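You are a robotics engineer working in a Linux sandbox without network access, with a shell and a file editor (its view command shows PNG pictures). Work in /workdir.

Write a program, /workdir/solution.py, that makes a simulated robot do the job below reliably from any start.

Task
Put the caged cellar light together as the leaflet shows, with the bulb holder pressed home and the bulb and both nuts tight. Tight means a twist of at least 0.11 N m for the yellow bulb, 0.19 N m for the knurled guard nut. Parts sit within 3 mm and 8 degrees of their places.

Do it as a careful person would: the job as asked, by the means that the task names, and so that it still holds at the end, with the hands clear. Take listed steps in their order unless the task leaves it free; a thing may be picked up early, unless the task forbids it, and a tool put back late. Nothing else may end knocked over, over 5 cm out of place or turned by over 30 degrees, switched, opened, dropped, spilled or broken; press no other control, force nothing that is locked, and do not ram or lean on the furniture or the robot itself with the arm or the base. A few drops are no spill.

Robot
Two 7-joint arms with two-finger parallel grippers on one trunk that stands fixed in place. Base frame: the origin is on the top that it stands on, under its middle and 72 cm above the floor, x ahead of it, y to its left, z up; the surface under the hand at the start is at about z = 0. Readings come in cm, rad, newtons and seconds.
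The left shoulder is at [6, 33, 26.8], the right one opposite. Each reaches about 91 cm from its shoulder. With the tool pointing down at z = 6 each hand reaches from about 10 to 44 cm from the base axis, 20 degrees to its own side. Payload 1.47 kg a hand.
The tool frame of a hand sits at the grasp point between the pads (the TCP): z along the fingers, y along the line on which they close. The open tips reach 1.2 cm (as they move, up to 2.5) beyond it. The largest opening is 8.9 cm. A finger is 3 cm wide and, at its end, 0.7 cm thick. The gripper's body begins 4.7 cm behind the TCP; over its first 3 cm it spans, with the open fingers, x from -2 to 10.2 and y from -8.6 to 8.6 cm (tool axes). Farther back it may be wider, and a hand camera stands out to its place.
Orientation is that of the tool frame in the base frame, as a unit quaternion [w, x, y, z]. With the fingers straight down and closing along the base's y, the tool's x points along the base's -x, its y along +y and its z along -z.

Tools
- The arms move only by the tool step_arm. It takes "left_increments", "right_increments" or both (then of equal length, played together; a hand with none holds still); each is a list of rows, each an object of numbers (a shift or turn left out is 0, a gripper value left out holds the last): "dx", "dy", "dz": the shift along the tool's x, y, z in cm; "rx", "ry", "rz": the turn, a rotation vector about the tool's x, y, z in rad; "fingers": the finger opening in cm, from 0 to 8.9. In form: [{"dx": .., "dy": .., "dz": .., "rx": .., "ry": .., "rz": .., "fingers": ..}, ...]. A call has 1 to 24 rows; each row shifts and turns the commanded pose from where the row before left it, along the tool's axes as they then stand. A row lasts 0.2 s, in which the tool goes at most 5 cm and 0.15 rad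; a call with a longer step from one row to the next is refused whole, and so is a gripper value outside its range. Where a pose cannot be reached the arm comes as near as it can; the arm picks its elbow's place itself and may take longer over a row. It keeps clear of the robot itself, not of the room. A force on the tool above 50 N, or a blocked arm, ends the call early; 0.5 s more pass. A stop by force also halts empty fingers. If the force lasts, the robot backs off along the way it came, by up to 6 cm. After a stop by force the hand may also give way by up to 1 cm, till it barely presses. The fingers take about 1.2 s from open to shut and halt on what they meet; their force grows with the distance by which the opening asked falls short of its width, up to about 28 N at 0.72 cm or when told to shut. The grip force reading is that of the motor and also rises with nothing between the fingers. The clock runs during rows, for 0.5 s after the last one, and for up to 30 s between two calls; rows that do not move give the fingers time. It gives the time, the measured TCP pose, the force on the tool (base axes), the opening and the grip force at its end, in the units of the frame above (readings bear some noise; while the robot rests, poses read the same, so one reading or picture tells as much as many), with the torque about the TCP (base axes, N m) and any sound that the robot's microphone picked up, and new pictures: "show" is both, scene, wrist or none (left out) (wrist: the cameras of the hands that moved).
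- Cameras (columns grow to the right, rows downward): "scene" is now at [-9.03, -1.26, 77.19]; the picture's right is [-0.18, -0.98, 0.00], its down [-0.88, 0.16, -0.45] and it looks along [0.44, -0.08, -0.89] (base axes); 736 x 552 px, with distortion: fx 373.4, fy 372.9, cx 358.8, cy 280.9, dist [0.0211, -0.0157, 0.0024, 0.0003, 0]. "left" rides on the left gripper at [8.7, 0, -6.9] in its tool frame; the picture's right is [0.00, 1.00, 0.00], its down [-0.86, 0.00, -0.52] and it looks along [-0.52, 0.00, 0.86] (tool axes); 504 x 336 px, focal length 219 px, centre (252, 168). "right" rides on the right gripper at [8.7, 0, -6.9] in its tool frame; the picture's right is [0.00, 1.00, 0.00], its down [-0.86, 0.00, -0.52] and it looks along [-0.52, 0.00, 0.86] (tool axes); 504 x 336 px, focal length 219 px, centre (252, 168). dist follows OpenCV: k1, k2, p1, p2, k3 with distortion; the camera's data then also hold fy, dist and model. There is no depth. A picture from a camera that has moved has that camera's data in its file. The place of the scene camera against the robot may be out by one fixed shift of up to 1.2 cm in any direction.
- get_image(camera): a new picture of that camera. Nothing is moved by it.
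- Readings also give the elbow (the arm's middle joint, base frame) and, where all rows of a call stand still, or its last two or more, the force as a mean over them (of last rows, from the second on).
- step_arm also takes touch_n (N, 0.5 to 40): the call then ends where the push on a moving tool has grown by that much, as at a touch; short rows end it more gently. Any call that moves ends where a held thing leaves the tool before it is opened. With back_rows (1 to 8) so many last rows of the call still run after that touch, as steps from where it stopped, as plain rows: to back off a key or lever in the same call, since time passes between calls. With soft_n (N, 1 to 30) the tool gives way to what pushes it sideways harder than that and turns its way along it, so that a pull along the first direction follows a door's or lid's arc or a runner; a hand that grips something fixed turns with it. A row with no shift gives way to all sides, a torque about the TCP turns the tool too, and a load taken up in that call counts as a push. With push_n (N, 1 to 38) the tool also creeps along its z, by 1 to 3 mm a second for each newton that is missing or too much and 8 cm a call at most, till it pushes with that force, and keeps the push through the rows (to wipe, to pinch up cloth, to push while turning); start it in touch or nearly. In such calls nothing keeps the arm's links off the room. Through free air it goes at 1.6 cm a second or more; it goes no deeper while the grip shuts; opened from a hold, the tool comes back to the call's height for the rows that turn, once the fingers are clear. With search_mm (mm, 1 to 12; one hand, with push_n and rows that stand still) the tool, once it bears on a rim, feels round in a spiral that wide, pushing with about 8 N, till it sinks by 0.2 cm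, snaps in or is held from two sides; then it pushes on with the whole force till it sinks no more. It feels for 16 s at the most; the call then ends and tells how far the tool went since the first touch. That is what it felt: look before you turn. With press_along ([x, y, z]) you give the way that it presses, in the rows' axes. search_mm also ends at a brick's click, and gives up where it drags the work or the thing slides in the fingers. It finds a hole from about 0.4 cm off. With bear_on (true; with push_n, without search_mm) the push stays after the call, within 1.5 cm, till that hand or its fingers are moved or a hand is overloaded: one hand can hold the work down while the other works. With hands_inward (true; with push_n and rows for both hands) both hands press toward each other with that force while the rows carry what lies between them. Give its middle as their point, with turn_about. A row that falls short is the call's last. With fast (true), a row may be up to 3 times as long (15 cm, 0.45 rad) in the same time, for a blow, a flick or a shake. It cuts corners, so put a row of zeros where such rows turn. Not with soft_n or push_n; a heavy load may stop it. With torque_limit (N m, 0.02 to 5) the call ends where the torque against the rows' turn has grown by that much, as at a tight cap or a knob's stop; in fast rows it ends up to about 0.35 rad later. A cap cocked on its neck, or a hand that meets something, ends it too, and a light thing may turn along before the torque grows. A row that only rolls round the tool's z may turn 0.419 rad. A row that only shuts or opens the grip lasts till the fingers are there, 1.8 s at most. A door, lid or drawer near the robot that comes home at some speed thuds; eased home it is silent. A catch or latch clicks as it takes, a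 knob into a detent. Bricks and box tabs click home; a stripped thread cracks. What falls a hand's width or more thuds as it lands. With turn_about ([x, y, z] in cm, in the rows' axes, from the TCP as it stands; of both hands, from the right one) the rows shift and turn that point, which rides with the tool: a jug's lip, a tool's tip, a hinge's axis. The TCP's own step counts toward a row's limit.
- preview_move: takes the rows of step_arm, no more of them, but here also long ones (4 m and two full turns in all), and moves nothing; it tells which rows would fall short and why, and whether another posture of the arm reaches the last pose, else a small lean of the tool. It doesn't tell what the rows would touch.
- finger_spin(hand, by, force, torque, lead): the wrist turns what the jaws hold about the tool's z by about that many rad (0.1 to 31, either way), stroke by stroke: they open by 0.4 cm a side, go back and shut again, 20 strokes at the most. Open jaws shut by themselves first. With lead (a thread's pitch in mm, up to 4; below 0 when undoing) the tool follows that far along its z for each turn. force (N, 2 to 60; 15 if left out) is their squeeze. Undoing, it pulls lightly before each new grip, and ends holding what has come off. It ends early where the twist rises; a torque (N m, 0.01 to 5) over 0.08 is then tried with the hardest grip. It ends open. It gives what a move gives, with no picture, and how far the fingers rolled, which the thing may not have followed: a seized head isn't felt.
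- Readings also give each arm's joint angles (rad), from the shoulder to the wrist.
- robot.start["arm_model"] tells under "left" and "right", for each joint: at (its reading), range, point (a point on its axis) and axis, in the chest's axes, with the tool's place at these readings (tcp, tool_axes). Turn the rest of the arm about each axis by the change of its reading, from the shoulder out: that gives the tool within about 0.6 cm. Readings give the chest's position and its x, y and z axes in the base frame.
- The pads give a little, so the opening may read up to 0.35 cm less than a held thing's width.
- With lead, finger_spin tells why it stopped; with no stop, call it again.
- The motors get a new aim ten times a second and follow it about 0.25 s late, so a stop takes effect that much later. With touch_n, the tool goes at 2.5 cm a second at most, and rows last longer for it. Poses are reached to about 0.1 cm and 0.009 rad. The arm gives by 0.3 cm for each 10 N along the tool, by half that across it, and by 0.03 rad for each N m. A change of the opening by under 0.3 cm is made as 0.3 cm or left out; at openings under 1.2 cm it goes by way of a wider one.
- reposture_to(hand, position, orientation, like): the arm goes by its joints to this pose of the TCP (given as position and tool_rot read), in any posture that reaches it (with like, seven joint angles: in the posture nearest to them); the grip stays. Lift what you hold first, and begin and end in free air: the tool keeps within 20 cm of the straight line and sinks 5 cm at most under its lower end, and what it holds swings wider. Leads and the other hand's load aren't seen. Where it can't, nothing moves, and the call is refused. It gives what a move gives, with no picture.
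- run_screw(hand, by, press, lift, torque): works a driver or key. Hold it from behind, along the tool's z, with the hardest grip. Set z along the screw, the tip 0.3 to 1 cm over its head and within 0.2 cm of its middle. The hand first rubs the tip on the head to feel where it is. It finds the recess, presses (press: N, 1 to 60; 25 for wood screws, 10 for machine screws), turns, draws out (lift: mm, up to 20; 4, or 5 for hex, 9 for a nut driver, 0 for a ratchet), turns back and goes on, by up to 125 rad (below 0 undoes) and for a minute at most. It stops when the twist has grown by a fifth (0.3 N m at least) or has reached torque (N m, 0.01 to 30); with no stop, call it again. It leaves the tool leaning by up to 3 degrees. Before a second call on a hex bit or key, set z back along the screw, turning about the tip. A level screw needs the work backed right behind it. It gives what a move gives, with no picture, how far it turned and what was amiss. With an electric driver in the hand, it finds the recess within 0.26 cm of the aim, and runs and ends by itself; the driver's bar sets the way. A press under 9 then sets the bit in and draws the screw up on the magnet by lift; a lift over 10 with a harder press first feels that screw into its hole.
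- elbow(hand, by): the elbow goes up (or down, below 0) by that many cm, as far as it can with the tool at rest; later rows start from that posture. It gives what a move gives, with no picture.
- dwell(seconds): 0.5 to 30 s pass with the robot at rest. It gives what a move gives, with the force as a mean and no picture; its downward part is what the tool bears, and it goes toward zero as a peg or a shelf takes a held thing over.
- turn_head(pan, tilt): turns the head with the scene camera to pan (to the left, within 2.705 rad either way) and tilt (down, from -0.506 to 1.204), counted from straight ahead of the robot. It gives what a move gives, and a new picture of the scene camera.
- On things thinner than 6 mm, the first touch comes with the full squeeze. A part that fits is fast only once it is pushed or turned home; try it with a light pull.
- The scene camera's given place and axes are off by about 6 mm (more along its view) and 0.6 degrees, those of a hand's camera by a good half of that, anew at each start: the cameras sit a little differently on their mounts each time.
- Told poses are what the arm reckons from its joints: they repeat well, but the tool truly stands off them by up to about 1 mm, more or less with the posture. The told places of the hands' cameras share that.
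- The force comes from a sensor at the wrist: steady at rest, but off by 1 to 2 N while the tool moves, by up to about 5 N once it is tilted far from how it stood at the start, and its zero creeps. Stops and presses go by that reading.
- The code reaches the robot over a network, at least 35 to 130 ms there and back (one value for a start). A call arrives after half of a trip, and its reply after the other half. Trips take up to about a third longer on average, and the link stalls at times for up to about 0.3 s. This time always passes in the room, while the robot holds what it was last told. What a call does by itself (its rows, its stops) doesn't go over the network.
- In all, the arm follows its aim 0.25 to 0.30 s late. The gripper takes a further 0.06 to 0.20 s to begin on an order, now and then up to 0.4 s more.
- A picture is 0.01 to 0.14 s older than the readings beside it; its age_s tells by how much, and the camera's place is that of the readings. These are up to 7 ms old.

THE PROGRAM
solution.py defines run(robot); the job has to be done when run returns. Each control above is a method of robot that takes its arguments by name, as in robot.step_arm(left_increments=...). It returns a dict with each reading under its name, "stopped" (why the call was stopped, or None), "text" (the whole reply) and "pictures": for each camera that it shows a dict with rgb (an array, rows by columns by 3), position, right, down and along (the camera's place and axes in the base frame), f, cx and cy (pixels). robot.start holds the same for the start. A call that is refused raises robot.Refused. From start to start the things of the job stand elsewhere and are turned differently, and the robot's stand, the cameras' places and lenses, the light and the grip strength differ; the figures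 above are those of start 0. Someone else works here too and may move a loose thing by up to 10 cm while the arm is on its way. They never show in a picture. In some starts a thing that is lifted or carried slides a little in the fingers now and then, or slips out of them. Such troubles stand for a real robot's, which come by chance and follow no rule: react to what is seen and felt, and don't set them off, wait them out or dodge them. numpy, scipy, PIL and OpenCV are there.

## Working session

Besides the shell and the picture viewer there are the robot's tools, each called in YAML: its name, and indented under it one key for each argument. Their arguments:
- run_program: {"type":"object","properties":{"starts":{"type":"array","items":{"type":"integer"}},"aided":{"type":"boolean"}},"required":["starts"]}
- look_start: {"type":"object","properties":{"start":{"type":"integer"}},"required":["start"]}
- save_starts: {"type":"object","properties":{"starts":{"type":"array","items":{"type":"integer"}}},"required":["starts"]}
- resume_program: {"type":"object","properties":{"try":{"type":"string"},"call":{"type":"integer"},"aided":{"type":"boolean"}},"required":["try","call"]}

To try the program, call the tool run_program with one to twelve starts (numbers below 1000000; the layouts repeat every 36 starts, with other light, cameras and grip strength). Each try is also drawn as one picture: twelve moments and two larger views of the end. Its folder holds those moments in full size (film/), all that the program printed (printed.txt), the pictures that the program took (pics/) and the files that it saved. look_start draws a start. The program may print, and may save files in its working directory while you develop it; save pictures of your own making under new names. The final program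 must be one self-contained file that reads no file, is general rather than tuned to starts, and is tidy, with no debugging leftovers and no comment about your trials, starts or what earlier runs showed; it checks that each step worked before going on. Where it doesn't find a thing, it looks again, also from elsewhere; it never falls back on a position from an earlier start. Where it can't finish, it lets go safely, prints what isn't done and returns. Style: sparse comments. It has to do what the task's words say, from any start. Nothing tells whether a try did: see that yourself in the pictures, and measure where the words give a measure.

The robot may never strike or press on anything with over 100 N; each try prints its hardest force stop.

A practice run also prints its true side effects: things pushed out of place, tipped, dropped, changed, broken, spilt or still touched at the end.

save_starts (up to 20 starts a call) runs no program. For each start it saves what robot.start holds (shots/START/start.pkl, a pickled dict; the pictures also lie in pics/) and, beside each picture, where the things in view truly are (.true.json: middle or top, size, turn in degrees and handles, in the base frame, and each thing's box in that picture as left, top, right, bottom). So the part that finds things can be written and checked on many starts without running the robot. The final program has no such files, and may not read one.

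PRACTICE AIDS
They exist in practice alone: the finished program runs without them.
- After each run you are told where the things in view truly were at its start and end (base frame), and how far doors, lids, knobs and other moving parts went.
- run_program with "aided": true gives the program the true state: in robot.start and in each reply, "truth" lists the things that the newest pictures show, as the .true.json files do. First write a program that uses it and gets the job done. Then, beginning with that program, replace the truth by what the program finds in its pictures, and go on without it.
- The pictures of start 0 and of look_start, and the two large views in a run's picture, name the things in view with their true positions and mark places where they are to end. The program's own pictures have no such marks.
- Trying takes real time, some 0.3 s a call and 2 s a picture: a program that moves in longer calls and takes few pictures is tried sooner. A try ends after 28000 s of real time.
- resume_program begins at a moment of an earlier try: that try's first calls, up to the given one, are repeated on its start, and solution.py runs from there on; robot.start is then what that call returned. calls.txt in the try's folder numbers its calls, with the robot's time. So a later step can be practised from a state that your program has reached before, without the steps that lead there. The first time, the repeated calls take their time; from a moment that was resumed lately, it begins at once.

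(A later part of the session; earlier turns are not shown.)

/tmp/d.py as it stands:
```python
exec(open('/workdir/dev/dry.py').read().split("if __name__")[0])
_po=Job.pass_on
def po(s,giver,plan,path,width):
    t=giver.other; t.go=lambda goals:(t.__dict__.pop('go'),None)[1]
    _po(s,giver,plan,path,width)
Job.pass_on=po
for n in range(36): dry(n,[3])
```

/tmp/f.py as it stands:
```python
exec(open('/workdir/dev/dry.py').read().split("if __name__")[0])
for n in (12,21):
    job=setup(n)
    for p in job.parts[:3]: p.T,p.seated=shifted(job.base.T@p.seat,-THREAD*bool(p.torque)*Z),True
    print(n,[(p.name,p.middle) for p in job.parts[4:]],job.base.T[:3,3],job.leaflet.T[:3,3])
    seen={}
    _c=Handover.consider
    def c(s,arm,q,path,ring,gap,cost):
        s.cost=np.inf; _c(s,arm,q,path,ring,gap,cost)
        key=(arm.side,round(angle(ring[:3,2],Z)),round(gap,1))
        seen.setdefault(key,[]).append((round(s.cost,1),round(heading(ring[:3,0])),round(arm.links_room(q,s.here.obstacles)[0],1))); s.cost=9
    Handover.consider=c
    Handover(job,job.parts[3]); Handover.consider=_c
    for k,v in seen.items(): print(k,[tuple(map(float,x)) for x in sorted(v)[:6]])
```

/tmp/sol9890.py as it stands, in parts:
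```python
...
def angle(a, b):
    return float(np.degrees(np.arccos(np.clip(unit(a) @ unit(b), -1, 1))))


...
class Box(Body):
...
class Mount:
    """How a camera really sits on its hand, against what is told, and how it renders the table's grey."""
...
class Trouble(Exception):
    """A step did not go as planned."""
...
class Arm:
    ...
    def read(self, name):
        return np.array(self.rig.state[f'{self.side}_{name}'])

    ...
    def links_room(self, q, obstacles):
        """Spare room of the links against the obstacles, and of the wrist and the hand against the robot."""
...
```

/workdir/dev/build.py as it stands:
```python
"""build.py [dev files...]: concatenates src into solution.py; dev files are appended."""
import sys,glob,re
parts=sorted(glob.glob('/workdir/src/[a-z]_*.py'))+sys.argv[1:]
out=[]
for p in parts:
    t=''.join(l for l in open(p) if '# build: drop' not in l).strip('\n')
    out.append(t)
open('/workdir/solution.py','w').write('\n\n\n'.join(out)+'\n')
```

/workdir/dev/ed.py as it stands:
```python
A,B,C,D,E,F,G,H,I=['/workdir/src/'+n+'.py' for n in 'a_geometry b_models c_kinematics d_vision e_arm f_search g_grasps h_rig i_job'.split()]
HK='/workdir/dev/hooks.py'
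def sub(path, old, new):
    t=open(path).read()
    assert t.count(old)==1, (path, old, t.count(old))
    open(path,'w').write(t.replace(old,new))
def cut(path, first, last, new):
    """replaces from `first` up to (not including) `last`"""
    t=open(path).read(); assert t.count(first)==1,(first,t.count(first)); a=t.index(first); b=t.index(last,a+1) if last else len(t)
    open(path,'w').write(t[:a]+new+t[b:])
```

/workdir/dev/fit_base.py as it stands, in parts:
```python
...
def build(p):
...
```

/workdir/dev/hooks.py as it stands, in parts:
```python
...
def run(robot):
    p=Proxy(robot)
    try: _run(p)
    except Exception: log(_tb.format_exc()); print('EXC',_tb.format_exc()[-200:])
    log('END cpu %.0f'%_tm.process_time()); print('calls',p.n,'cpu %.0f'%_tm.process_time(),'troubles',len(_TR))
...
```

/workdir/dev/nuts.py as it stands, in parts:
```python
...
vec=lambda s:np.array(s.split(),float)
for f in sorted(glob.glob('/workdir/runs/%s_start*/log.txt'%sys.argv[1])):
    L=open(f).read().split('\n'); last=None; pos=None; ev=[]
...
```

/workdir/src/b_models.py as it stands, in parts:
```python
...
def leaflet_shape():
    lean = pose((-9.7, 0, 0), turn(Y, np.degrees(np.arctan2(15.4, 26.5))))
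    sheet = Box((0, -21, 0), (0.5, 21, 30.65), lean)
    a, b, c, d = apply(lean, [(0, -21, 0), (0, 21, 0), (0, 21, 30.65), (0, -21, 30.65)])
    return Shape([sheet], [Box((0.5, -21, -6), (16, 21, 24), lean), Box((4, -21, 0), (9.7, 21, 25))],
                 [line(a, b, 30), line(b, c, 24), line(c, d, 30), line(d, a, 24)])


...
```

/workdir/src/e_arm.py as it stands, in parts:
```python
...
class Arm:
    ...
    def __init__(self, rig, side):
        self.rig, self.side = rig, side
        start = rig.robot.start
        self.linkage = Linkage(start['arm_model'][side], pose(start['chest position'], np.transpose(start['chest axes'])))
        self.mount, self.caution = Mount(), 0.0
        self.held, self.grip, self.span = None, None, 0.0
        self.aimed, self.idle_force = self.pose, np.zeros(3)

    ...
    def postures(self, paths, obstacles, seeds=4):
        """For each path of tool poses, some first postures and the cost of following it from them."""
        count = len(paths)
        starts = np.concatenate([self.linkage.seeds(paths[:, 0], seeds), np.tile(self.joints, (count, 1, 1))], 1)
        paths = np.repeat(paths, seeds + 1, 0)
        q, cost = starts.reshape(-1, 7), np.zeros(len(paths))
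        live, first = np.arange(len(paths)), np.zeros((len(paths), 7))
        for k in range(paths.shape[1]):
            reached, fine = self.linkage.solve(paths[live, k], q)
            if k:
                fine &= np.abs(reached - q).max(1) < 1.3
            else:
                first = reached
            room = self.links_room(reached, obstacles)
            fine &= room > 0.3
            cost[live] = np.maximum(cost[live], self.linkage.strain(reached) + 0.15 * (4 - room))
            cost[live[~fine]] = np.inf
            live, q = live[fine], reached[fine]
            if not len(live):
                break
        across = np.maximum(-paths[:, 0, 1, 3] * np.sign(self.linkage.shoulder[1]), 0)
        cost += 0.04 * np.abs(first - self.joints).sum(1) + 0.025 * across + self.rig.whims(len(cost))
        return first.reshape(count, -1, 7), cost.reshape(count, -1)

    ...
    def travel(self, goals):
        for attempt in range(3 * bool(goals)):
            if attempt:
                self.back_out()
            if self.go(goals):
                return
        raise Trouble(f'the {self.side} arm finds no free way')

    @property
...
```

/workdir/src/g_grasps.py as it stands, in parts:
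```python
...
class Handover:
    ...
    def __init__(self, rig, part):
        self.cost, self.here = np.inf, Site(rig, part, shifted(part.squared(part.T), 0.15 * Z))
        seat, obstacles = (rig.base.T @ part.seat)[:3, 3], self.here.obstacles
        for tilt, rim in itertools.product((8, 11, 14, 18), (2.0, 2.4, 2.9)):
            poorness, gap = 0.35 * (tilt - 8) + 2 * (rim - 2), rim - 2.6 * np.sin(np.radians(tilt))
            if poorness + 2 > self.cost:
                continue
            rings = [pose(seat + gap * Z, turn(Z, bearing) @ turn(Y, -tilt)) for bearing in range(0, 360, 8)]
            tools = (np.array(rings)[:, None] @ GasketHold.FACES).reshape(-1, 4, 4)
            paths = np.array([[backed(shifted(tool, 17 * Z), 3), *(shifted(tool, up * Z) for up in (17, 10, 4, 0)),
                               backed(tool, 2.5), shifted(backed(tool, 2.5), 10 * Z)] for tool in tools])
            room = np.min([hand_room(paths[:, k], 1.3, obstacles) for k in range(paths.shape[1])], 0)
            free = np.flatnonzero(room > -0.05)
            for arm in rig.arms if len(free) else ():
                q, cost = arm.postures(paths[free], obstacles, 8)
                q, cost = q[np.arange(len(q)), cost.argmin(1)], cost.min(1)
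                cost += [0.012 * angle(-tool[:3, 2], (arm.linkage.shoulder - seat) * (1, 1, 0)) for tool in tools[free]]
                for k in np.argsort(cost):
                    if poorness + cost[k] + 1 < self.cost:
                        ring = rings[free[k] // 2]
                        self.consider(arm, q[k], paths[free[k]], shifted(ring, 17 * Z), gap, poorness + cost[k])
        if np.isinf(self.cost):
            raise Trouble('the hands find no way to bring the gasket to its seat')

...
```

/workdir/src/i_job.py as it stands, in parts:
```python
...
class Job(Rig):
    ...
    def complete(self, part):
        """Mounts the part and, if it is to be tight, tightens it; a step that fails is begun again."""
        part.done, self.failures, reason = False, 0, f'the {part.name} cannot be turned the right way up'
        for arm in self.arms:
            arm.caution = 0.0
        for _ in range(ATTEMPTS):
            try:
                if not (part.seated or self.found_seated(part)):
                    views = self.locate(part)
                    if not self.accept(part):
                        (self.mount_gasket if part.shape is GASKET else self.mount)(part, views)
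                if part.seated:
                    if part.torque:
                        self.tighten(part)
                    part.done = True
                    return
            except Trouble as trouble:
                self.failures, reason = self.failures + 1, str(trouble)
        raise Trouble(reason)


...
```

View /tmp/m.png

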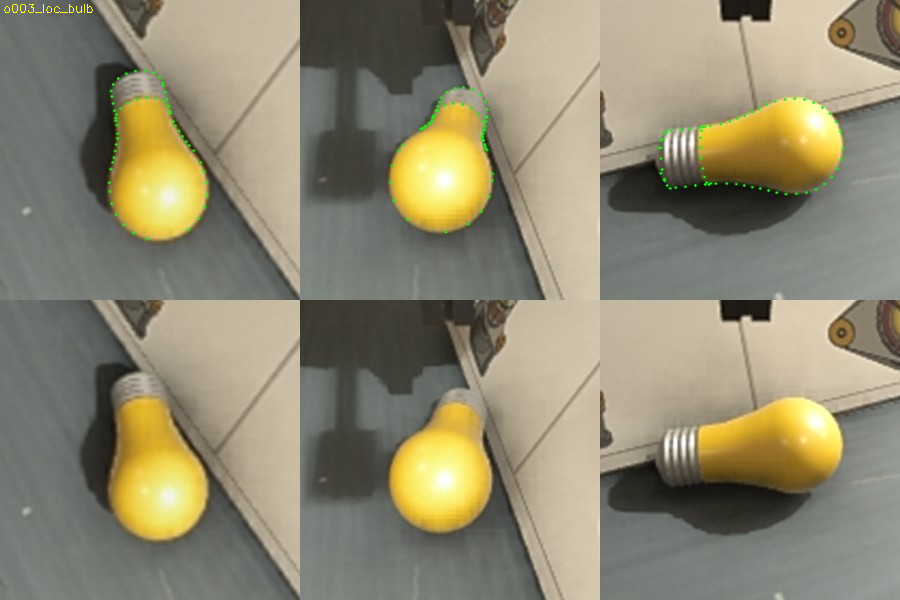

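```bash
cd /workdir; export OMP_NUM_THREADS=1 OPENBLAS_NUM_THREADS=1; python - <<'E'
exec(open('/workdir/dev/ed.py').read())
sub(B,"[Box((0.5, -21, -6), (16, 21, 24), lean), Box((4, -21, 0), (9.7, 21, 25))],",
      "[Box((-0.55, -21.5, 0), (0.5, 21.5, 31), lean), Box((0.5, -21, -6), (16, 21, 24), lean),\n                           Box((4, -21, 0), (9.7, 21, 25))],")
sub(G,"""                cost += [0.012 * angle(""","""                cost += 0.6 * np.maximum(2.5 - arm.links_room(q, obstacles), 0)
                cost += [0.012 * angle(""")
sub(E,"self.mount, self.caution = Mount(), 0.0","self.mount, self.caution, self.shunned = Mount(), 0.0, []")
sub(E,"""        return first.reshape(count, -1, 7)""","""        cost += sum(2.0 * (np.abs(first - q).max(1) < 0.4) for q in self.shunned)
        return first.reshape(count, -1, 7)""")
sub(E,"""                return
        raise Trouble(f'the {self.side} arm finds no free way')""","""                return
        self.shunned += goals[:3]
        raise Trouble(f'the {self.side} arm finds no free way')""")
sub(I,"            arm.caution = 0.0\n","            arm.caution, arm.shunned = 0.0, []\n")
E
cat src/c_kinematics.py; (python dev/dry.py 29:2 28:4 22:4 12:3 21:3 > /tmp/o1.txt 2>&1 &) ; python /tmp/d.py 2>&1 | cut -c1-160; cat /tmp/o1.txt
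```

```text
from b_models import *  # build: drop


class Linkage:
    """Kinematics of one arm, for many postures at once."""
    RADII = np.array([8.8, 7.8, 6.5, 6.5, 7.5, 6.0, 5.5, 5.5, 5.5, 6.8, 4.8, 4.8, 5.3])

    def __init__(self, model, chest):
        self.rest, self.range = np.array(model['at']), np.array(model['range'])
        self.points, self.axes = apply(chest, model['point']), unit(np.array(model['axis']) @ chest[:3, :3].T)
        u, _, v = np.linalg.svd(np.array(model['tool_axes']).T)
        self.tool = chest @ pose(model['tcp'], u @ v)
        self.cross = np.array([np.cross(np.eye(3), a) for a in self.axes])
        self.shoulder = self.points[1]
        self.column = Thing(Shape([rod(6.5, 0, self.shoulder[2] + 6)]), pose(self.shoulder * (1, 1, 0)))
        rng = np.random.default_rng(0)
        stock = rng.uniform((0, -1.3, -1.1, 0.3, -2.7, -1.3, 0), (0, 1.3, 1.1, 3.0, 2.7, 2.7, 0), (30000, 7))
        T = self.chain(stock)[2]
        self.stock = stock[(T[:, 2, 2] < 0.3) & (T[:, 2, 3] > -3) & (T[:, 2, 3] < 50)]
        self.stock_bearings, self.stock_keys = self.keys(self.chain(self.stock)[2])

    def chain(self, q):
        """Joint points, joint axes and tool poses for postures q."""
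        a = (np.atleast_2d(q) - self.rest)[..., None, None]
        turns = np.eye(3) + np.sin(a) * self.cross + (1 - np.cos(a)) * (self.cross @ self.cross)
        points, axes = np.empty((2, len(a), 7, 3))
        R, p = turns[:, 0], self.points[0]
        points[:, 0], axes[:, 0] = p, self.axes[0]
        for k in range(1, 7):
            p = p + R @ (self.points[k] - self.points[k - 1])
            points[:, k], axes[:, k] = p, R @ self.axes[k]
            R = R @ turns[:, k]
        return points, axes, poses(p + R @ (self.tool[:3, 3] - self.points[6]), R @ self.tool[:3, :3])

    def balls(self, q):
        """Centres of the spheres that cover the links, and the tool poses."""
        points, axes, T = self.chain(q)
        shoulder, top, elbow, wrist = points[:, 1], points[:, 2], points[:, 3], points[:, 5]
        forearm = axes[:, 4] * np.sum(axes[:, 4] * (wrist - elbow), 1, keepdims=True)
        return np.stack([*(shoulder + s * (top - shoulder) + aside * axes[:, 1]
                           for s, aside in ((0, 6), (0.25, 5.5), (0.55, 1.5), (0.85, 0))), elbow - 3 * axes[:, 3],
                         *(wrist - s * forearm for s in (0.8, 0.6, 0.4)),
                         *(wrist - s * forearm + 1.5 * axes[:, 5] for s in (0.2, 0)),
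                         *(T[:, :3, 3] - back * T[:, :3, 2] for back in (26, 21.5, 17.5))], 1), T

    def keys(self, T):
        """The bearing of each pose from the shoulder, and what is left of the pose without it and the roll."""
        p, z = T[:, :3, 3] - 20 * T[:, :3, 2] - self.shoulder, T[:, :3, 2]
        bearing = np.arctan2(p[:, 1], p[:, 0])
        c, s = np.cos(bearing), np.sin(bearing)
        return bearing, np.c_[np.hypot(p[:, 0], p[:, 1]) / 20, p[:, 2] / 20,
                              c * z[:, 0] + s * z[:, 1], c * z[:, 1] - s * z[:, 0], z[:, 2]]

    def seeds(self, goals, count):
        """For each goal, postures that nearly reach it."""
        bearings, keys = self.keys(goals)
        gaps = (self.stock_keys ** 2).sum(1) - 2 * keys @ self.stock_keys.T
        nearest = np.argpartition(gaps, count, 1)[:, :count]
        q = self.stock[nearest]
        q[..., 0] = wrapped((bearings[:, None] - self.stock_bearings[nearest]) * self.axes[0, 2])
        q, goals = q.reshape(-1, 7), np.repeat(goals, count, 0)
        _, axes, T = self.chain(q)
        now, wanted = T[:, :3, 0], goals[:, :3, 0]
        q[:, 6] = np.arctan2(np.sum(np.cross(now, wanted) * axes[:, 6], 1), np.sum(now * wanted, 1))
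        return np.clip(q, *self.range.T).reshape(-1, count, 7)

    def solve(self, goals, seeds, rounds=20, margin=0.08):
        """Postures near the seeds that reach the goal poses, and which of them do."""
        q = np.array(np.atleast_2d(seeds), float)
        goals = np.broadcast_to(goals, (len(q), 4, 4))
        low, high = self.range[:, 0] + margin, self.range[:, 1] - margin
        done, live = np.zeros(len(q), bool), np.arange(len(q))
        while len(live) and rounds:
            rounds -= 1
            points, axes, T = self.chain(q[live])
            miss = np.c_[(goals[live, :3, 3] - T[:, :3, 3]) / 30,
                         Rotation.from_matrix(goals[live, :3, :3] @ T[:, :3, :3].transpose(0, 2, 1)).as_rotvec()]
            size = np.linalg.norm(miss, axis=1)
            far = size > 5e-4
            done[live[~far]] = True
            live, miss, size = live[far], miss[far], size[far]
            J = np.concatenate([np.cross(axes, T[:, None, :3, 3] - points) / 30, axes], 2)[far]
            free = np.clip(np.minimum(q[live] - low, high - q[live]) / 0.4, 0.03, 1)[..., None]
            A = J.transpose(0, 2, 1) @ (J * free) + (1e-4 + 0.02 * size ** 2)[:, None, None] * np.eye(6)
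            step = (J * free @ np.linalg.solve(A, miss[..., None]))[..., 0]
            step *= 0.7 / np.abs(step).max(1, keepdims=True, initial=0.7)
            q[live] = np.clip(q[live] + step, low, high)
        return q, done

    def strain(self, q):
        """How awkward the postures are: joints near their ends, the elbow low or swung out."""
        spare = np.minimum(q - self.range[:, 0], self.range[:, 1] - q)
        return 5 * (np.maximum(0.55 - spare, 0) ** 2).sum(-1) + 0.25 * q[:, 1] ** 2 + 0.15 * q[:, 2] ** 2
0 ga[ASIDE w28,46,115 2s] t83 n47 p16 cpu3
1 ga[ASIDE w28,46,99 2s] t85 n47 p16 cpu2
2 ga[ASIDE det1 w28,46,115 2s] t84 n48 p16 cpu2
3 ga[ASIDE w28,46,107 2s] t88 n48 p16 cpu2
4 ga[ASIDE w28,46,115 2s] t78 n48 p16 cpu2
5 ga[ASIDE det1 w28,46,51 2s] t83 n48 p16 cpu2
6 ga[det2 ASIDE w28,46,131 2s] t90 n47 p16 cpu2
7 ga[ASIDE w28,46,99 2s] t85 n48 p16 cpu2
8 ga[ASIDE det1 w28,46,91 det2 3s] t84 n46 p16 cpu3
9 ga[ASIDE w28,46,67 2s] t82 n47 p16 cpu2
10 ga[ASIDE w28,46,99 2s] t85 n49 p16 cpu2
11 ga[ASIDE w28,46,99 2s] t87 n49 p16 cpu2
12 ga[ASIDE w28,46,51 3s] t81 n45 p16 cpu4
13 ga[ASIDE*3 detX(2s)*9 noroutel1(2s)*3 detX(3s)*3 noroutel0(3s) noroutel1(3s)*3 noroutel0(2s)*5 !left noway*2 w28,46,75 39s] t210 n114 p27 cpu39
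14 ga[ASIDE w28,46,99 2s] t84 n49 p16 cpu2
15 ga[ASIDE w28,46,99 1s] t88 n49 p16 cpu2
16 ga[ASIDE w28,46,99 2s] t85 n49 p16 cpu2
17 ga[ASIDE det1 w28,46,115 2s] t84 n49 p16 cpu2
18 ga[ASIDE det1 w28,46,115 2s] t82 n47 p16 cpu2
19 ga[ASIDE w28,46,99 1s] t85 n47 p16 cpu2
20 ga[ASIDE det1 w28,46,115 2s] t82 n47 p16 cpu2
21 ga[ASIDE*2 detX(2s)*6 noroutel1(2s)*3 noroutel0(2s)*3 !left noway det1 w28,46,91 17s] t149 n80 p22 cpu18
22 ga[ASIDE det1*2 w28,46,91 2s] t78 n47 p16 cpu3
23 ga[ASIDE w28,46,51 1s] t82 n47 p16 cpu2
24 ga[ASIDE det1*2 w28,46,91 2s] t84 n46 p16 cpu3
25 ga[ASIDE det1 w28,46,115 2s] t84 n49 p16 cpu2
26 ga[ASIDE det2 w28,46,91 hand -0.4 det1 2s] t82 n47 p16 cpu3
27 ga[ASIDE w28,46,115 1s] t82 n48 p16 cpu2
28 ga[ASIDE det1*2 w28,46,91 2s] t82 n46 p16 cpu3
29 ga[ASIDE w28,46,99 1s] t86 n48 p16 cpu2
30 ga[ASIDE w28,46,51 1s] t82 n47 p16 cpu2
31 ga[ASIDE w28,46,51 2s] t85 n48 p16 cpu2
32 ga[ASIDE w28,46,131 1s] t85 n47 p16 cpu2
33 ga[ASIDE w28,46,115 2s] t83 n47 p16 cpu2
34 ga[ASIDE w28,46,124 2s] t91 n50 p16 cpu2
35 ga[ASIDE w28,46,59 2s] t87 n50 p16 cpu2
29 bu[r30/54 c4.1 w24,37,114 r120 8s] t77 n46 p13 cpu9
28 gl[l36/36 c7.6->0 det1 low*2 detX noroutel0(1s) det4 r35/60 c4.0 w31,44,85 27s] t119 n65 p18 cpu27
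22 gl[r38/38 c6.3->0 det2 l26/71 c4.2 w26,36,104 21s] t119 n68 p18 cpu22
12 ga[w28,46,51 3s] t79 n43 p16 cpu4
21 ga[det4 w28,46,91 detX*2 norouter1(1s) norouter0(2s) det2 8s] t90 n52 p16 cpu8
```

```bash
cd /workdir; export OMP_NUM_THREADS=1 OPENBLAS_NUM_THREADS=1; sed -i 's/for n in (12,21)/for n in (13,21)/' /tmp/f.py; (SEED=1 python dev/dry.py 13:3 21:3 12:3 > /tmp/o1.txt 2>&1; python dev/dry.py 13:3 >> /tmp/o1.txt 2>&1 ) & python /tmp/f.py | cut -c1-260; wait; cat /tmp/o1.txt
```

```text
13 [('globe', array([17.01,  6.53,  5.6 ])), ('guard', array([42.8 , 16.74,  7.13])), ('left nut', array([ 44.19, -35.54,   0.81])), ('right nut', array([ 29.87, -40.09,   2.04]))] [ 31.33 -11.02   0.01] [ 57.  -17.3   0. ]
('left', 8, np.float64(1.6)) [(4.3, -168.0, 0.9), (4.5, -168.0, 0.9), (inf, -160.0, 0.3), (inf, -160.0, 0.6)]
('left', 8, np.float64(2.0)) [(5.2, -168.0, 0.9), (5.3, -168.0, 0.9), (inf, -160.0, 0.5), (inf, -160.0, 0.5)]
('right', 8, np.float64(2.0)) [(4.7, 176.0, 0.4), (4.9, 176.0, 0.4)]
('left', 8, np.float64(2.5)) [(6.2, -168.0, 0.8), (6.3, -168.0, 0.8), (inf, -160.0, 0.4), (inf, -160.0, 0.4)]
('right', 8, np.float64(2.5)) [(5.7, 176.0, 0.4), (5.8, -176.0, 1.1), (5.9, 176.0, 0.4), (6.0, -176.0, 1.1)]
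('left', 11, np.float64(1.9)) [(inf, -168.0, 1.3), (inf, -168.0, 1.3), (inf, -160.0, 0.5), (inf, -160.0, 0.5)]
('right', 11, np.float64(1.9)) [(5.7, -176.0, 1.4), (5.8, 176.0, 0.4), (5.9, -176.0, 1.4), (5.9, 176.0, 0.4)]
('left', 11, np.float64(2.4)) [(inf, -168.0, 1.2), (inf, -168.0, 1.2), (inf, -160.0, 0.5), (inf, -160.0, 0.5)]
('right', 11, np.float64(2.4)) [(4.8, -72.0, 4.0), (4.9, -72.0, 4.0), (4.9, -64.0, 4.0), (5.0, -64.0, 4.0), (6.7, -176.0, 1.5), (6.8, -176.0, 1.5)]
('right', 14, np.float64(1.8)) [(4.8, -72.0, 4.0), (4.8, -64.0, 4.0), (4.9, -72.0, 4.0), (5.0, -64.0, 4.0)]
('left', 14, np.float64(2.3)) [(6.6, 48.0, 4.0), (inf, -160.0, 0.6), (inf, -160.0, 0.6)]
('right', 14, np.float64(2.3)) [(5.7, -72.0, 4.0), (5.8, -72.0, 4.0), (5.8, -64.0, 4.0), (5.9, -64.0, 4.0), (7.8, 176.0, 0.4), (8.0, 176.0, 0.4)]
21 [('globe', array([16.4 , -1.94,  5.6 ])), ('guard', array([36.09,  8.96,  7.6 ])), ('left nut', array([ 37.54, -40.63,   2.  ])), ('right nut', array([ 22.64, -42.82,   0.75]))] [ 31.25 -11.08   0.01] [59.5 -6.8  0. ]
('left', 8, np.float64(1.6)) [(4.5, -168.0, 0.9), (inf, -160.0, 0.5)]
('left', 8, np.float64(2.0)) [(5.3, -168.0, 0.8), (inf, -160.0, 0.5)]
('left', 8, np.float64(2.5)) [(6.4, -168.0, 0.7), (inf, -160.0, 0.3)]
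('right', 8, np.float64(2.5)) [(4.5, -48.0, 4.0), (5.9, -176.0, 1.1)]
('left', 11, np.float64(1.9)) [(inf, -168.0, 1.2), (inf, -160.0, 0.5)]
('right', 11, np.float64(1.9)) [(4.4, -48.0, 4.0), (5.8, -176.0, 1.4)]
('left', 11, np.float64(2.4)) [(inf, -168.0, 1.1), (inf, -160.0, 0.5)]
('right', 11, np.float64(2.4)) [(4.8, -72.0, 4.0), (4.8, -64.0, 4.0), (4.8, -56.0, 4.0), (4.9, -72.0, 4.0), (4.9, -56.0, 4.0), (5.0, -64.0, 4.0)]
('right', 14, np.float64(1.8)) [(4.8, -72.0, 4.0), (4.8, -64.0, 4.0), (4.9, -72.0, 4.0), (4.9, -56.0, 4.0), (5.0, -64.0, 4.0), (5.0, -56.0, 4.0)]
('left', 14, np.float64(2.3)) [(inf, -160.0, 0.6)]
('right', 14, np.float64(2.3)) [(5.6, -72.0, 4.0), (5.7, -64.0, 4.0), (5.8, -72.0, 4.0), (5.9, -64.0, 4.0), (5.9, -56.0, 4.0), (6.0, -56.0, 4.0)]
13 ga[det2 w28,46,107 2s] t80 n47 p16 cpu3
21 ga[detX(2s) noroutel1(2s) det3 low w28,46,91 detX*2 norouter1(1s) norouter0(1s) det2 10s] t89 n51 p16 cpu10
12 ga[w28,46,51 2s] t79 n43 p16 cpu2
13 ga[det3*2 w33,54,115 detX*2 norouter1(1s) norouter0(1s) 8s] t92 n54 p16 cpu8
```

```bash
cd /workdir; grep -E "HANDOVER|SEAT gasket" runs/04[2467]_start*/log.txt | sed 's/runs\///; s/\/log.txt//' | cut -c1-110 | grep -A1 -E "tilt (11|14|18) gap|gap 2\.|gap 1.9" | head -40; grep -c HANDOVER runs/04[246]_start*/log.txt | tr '\n' ' ' | sed 's/runs\///g; s/\/log.txt//g'
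```

```text
047_start19:HANDOVER taker left cost 3.9 tilt 8 gap 2.54 bearing 136 cpu 56
047_start19:HANDOVER taker left cost 2.2 tilt 8 gap 1.64 bearing 136 cpu 129
--
047_start27:HANDOVER taker left cost 4.0 tilt 11 gap 1.50 bearing 48 cpu 45
047_start27:HANDOVER taker right cost 2.7 tilt 8 gap 1.64 bearing 160 cpu 149
042_start1:1 042_start10:1 042_start13:0 042_start2:1 042_start3:1 042_start6:1 042_start7:1 042_start8:0 044_start0:1 044_start10:1 044_start11:1 044_start2:1 044_start21:3 044_start22:1 044_start3:1 044_start34:1 044_start4:0 044_start6:1 044_start7:1 044_start8:1 046_start12:1 046_start14:1 046_start15:1 046_start17:1 046_start21:1 046_start22:1 046_start23:1 046_start24:1 046_start25:1 046_start4:1 046_start5:0 046_start9:1 
```

```bash
cd /workdir; export OMP_NUM_THREADS=1 OPENBLAS_NUM_THREADS=1; python - <<'E'
exec(open('/workdir/dev/ed.py').read())
sub(G,"cost += 0.6 * np.maximum(2.5 - arm","cost += 1.2 * np.maximum(2.5 - arm")
E
sed -n 1,99p src/a_geometry.py; (python dev/dry.py 13:3 21:3 12:3 > /tmp/o1.txt 2>&1 &); python dev/dry.py 30 31 33; cat /tmp/o1.txt; python dev/build.py dev/hooks.py; python - <<'E'
import ast,re,collections,subprocess
subprocess.run('python dev/build.py',shell=True)
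t=open('/workdir/solution.py').read(); tree=ast.parse(t)
names=[n.name for n in ast.walk(tree) if isinstance(n,(ast.FunctionDef,ast.ClassDef))]+[x.id for n in tree.body if isinstance(n,ast.Assign) for tt in n.targets for x in ast.walk(tt) if isinstance(x,ast.Name)]
for n in names:
    if len(re.findall(r'\b'+n+r'\b',t))<2: print('unused',n)
attrs=set(re.findall(r'self\.(\w+)',t))
for a in attrs:
    if len(re.findall(r'\b'+a+r'\b',t))<2: print('attr',a)
print(max(map(len,t.split('\n'))),sum(len(l)>120 for l in t.split('\n')))
subprocess.run('python dev/build.py dev/hooks.py',shell=True)
E
```

```text
"""Assembles the caged cellar light: holder, collar, bulb, gasket, globe, guard and two nuts.

Lengths are in cm. Poses are 4x4 matrices in the base frame. Every part has its z along its
axis, pointing up as it stands in the finished light, and its origin in its lowest face.
"""
import contextlib
import functools
import itertools
import math

import cv2
import numpy as np
from scipy.sparse.csgraph import dijkstra
from scipy.spatial.transform import Rotation

X, Y, Z = LEVEL = np.eye(3)


def unit(v):
    v = np.asarray(v, float)
    return v / np.sqrt(np.einsum('...i,...i', v, v) + 1e-18)[..., None]


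def norm(v):
    return float(np.linalg.norm(v))


def wrapped(a, period=2 * np.pi):
    return (a + period / 2) % period - period / 2


def heading(v):
    return float(np.degrees(np.arctan2(v[1], v[0])))


def rotvec(v):
    x, y, z = map(float, v)
    a = max(math.hypot(x, y, z), 1e-12)
    K = np.array([[0, -z, y], [z, 0, -x], [-y, x, 0]]) / a
    return LEVEL + math.sin(a) * K + (1 - math.cos(a)) * K @ K


def turn(axis, degrees):
    return rotvec(unit(axis) * np.radians(degrees))


def turn_between(A, B):
    """Rotation vector, in base axes, that takes the attitude of A to that of B."""
    return Rotation.from_matrix(B[:3, :3] @ A[:3, :3].T).as_rotvec()


def angle(a, b):
    return float(np.degrees(np.arccos(np.clip(unit(a) @ unit(b), -1, 1))))


def swing(a, b):
    """Shortest rotation that takes direction a to direction b."""
    axis = np.cross(a, b)
    if norm(axis) < 1e-8:
        axis = np.cross(a, X if abs(unit(a)[0]) < 0.9 else Y)
    return turn(axis, angle(a, b))


def pose(p=(0, 0, 0), R=None):
    T = np.eye(4)
    T[:3, 3] = p
    if R is not None:
        T[:3, :3] = R
    return T


def poses(points, rotations):
    T = np.tile(np.eye(4), (len(points), 1, 1))
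    T[:, :3, 3], T[:, :3, :3] = points, rotations
    return T


def inverse(T):
    return np.linalg.inv(T)


def apply(T, points):
    return np.asarray(points, float) @ T[:3, :3].T + T[:3, 3]


def local(T, points):
    points = np.asarray(points, float)
    return (T[:3, :3].T @ points.reshape(-1, 3).T - (T[:3, 3] @ T[:3, :3])[:, None]).T.reshape(points.shape)


def shifted(T, by):
    return pose(T[:3, 3] + by, T[:3, :3])


def nudged(T, step):
    """T after a small shift and turn in its own axes."""
    return T @ pose(step[:3], rotvec(step[3:]))


30 ho[r0/0 c0.7 w28,35,85 7s] co[r0/0 c1.1 w28,37,55 3s] bu[l35/60 c5.3 det2 w24,37,109 det1 l120 9s] ga[w28,46,128 1s] gl[r0/0 c0.5 det3 w28,45,99 det2 6s] gu[l0/0 c1.3 w26,34,60 2s] le[l15/14 c4.5 w27,34,100 r90 11s] ri[r29/29 c4.3 w27,34,45 det1 l90 10s] t573 n332 p111 cpu51
31 ho[r0/0 c0.8 w28,35,140 6s] co[r0/0 c1.3 w28,37,85 3s] bu[r28/54 c3.1 w33,35,64 r120 6s] ga[det2 w28,46,51 2s] gl[det1*4 r39/54 c3.9 w30,34,95 13s] gu[det1 l15/0 c1.5 w26,34,75 2s] le[r30/30 c4.0 w27,34,75 det2 r90 13s] ri[r15/14 c3.6 w27,34,179 l90 11s] t565 n327 p111 cpu58
33 ho[r0/0 c0.8 w28,35,139 6s] co[r29/29 c3.8 w28,37,95 6s] bu[r31/54 c4.0 det1*2 w33,24,94 r120 9s] ga[det2 w28,46,115 2s] gl[l10/0 c1.3 w30,34,90 5s] gu[l8/0 c1.6 w26,34,164 2s] le[r30/30 c4.1 w27,34,64 det2 r90 11s] ri[det1 r14/14 c3.4 w27,34,179 l90 11s] t553 n318 p111 cpu53
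13 ga[det2 w28,46,111 4s] t76 n44 p16 cpu4
21 ga[det2 w28,46,91 3s] t76 n44 p16 cpu3
12 ga[w28,46,51 3s] t79 n43 p16 cpu3
unused run
128 17
```

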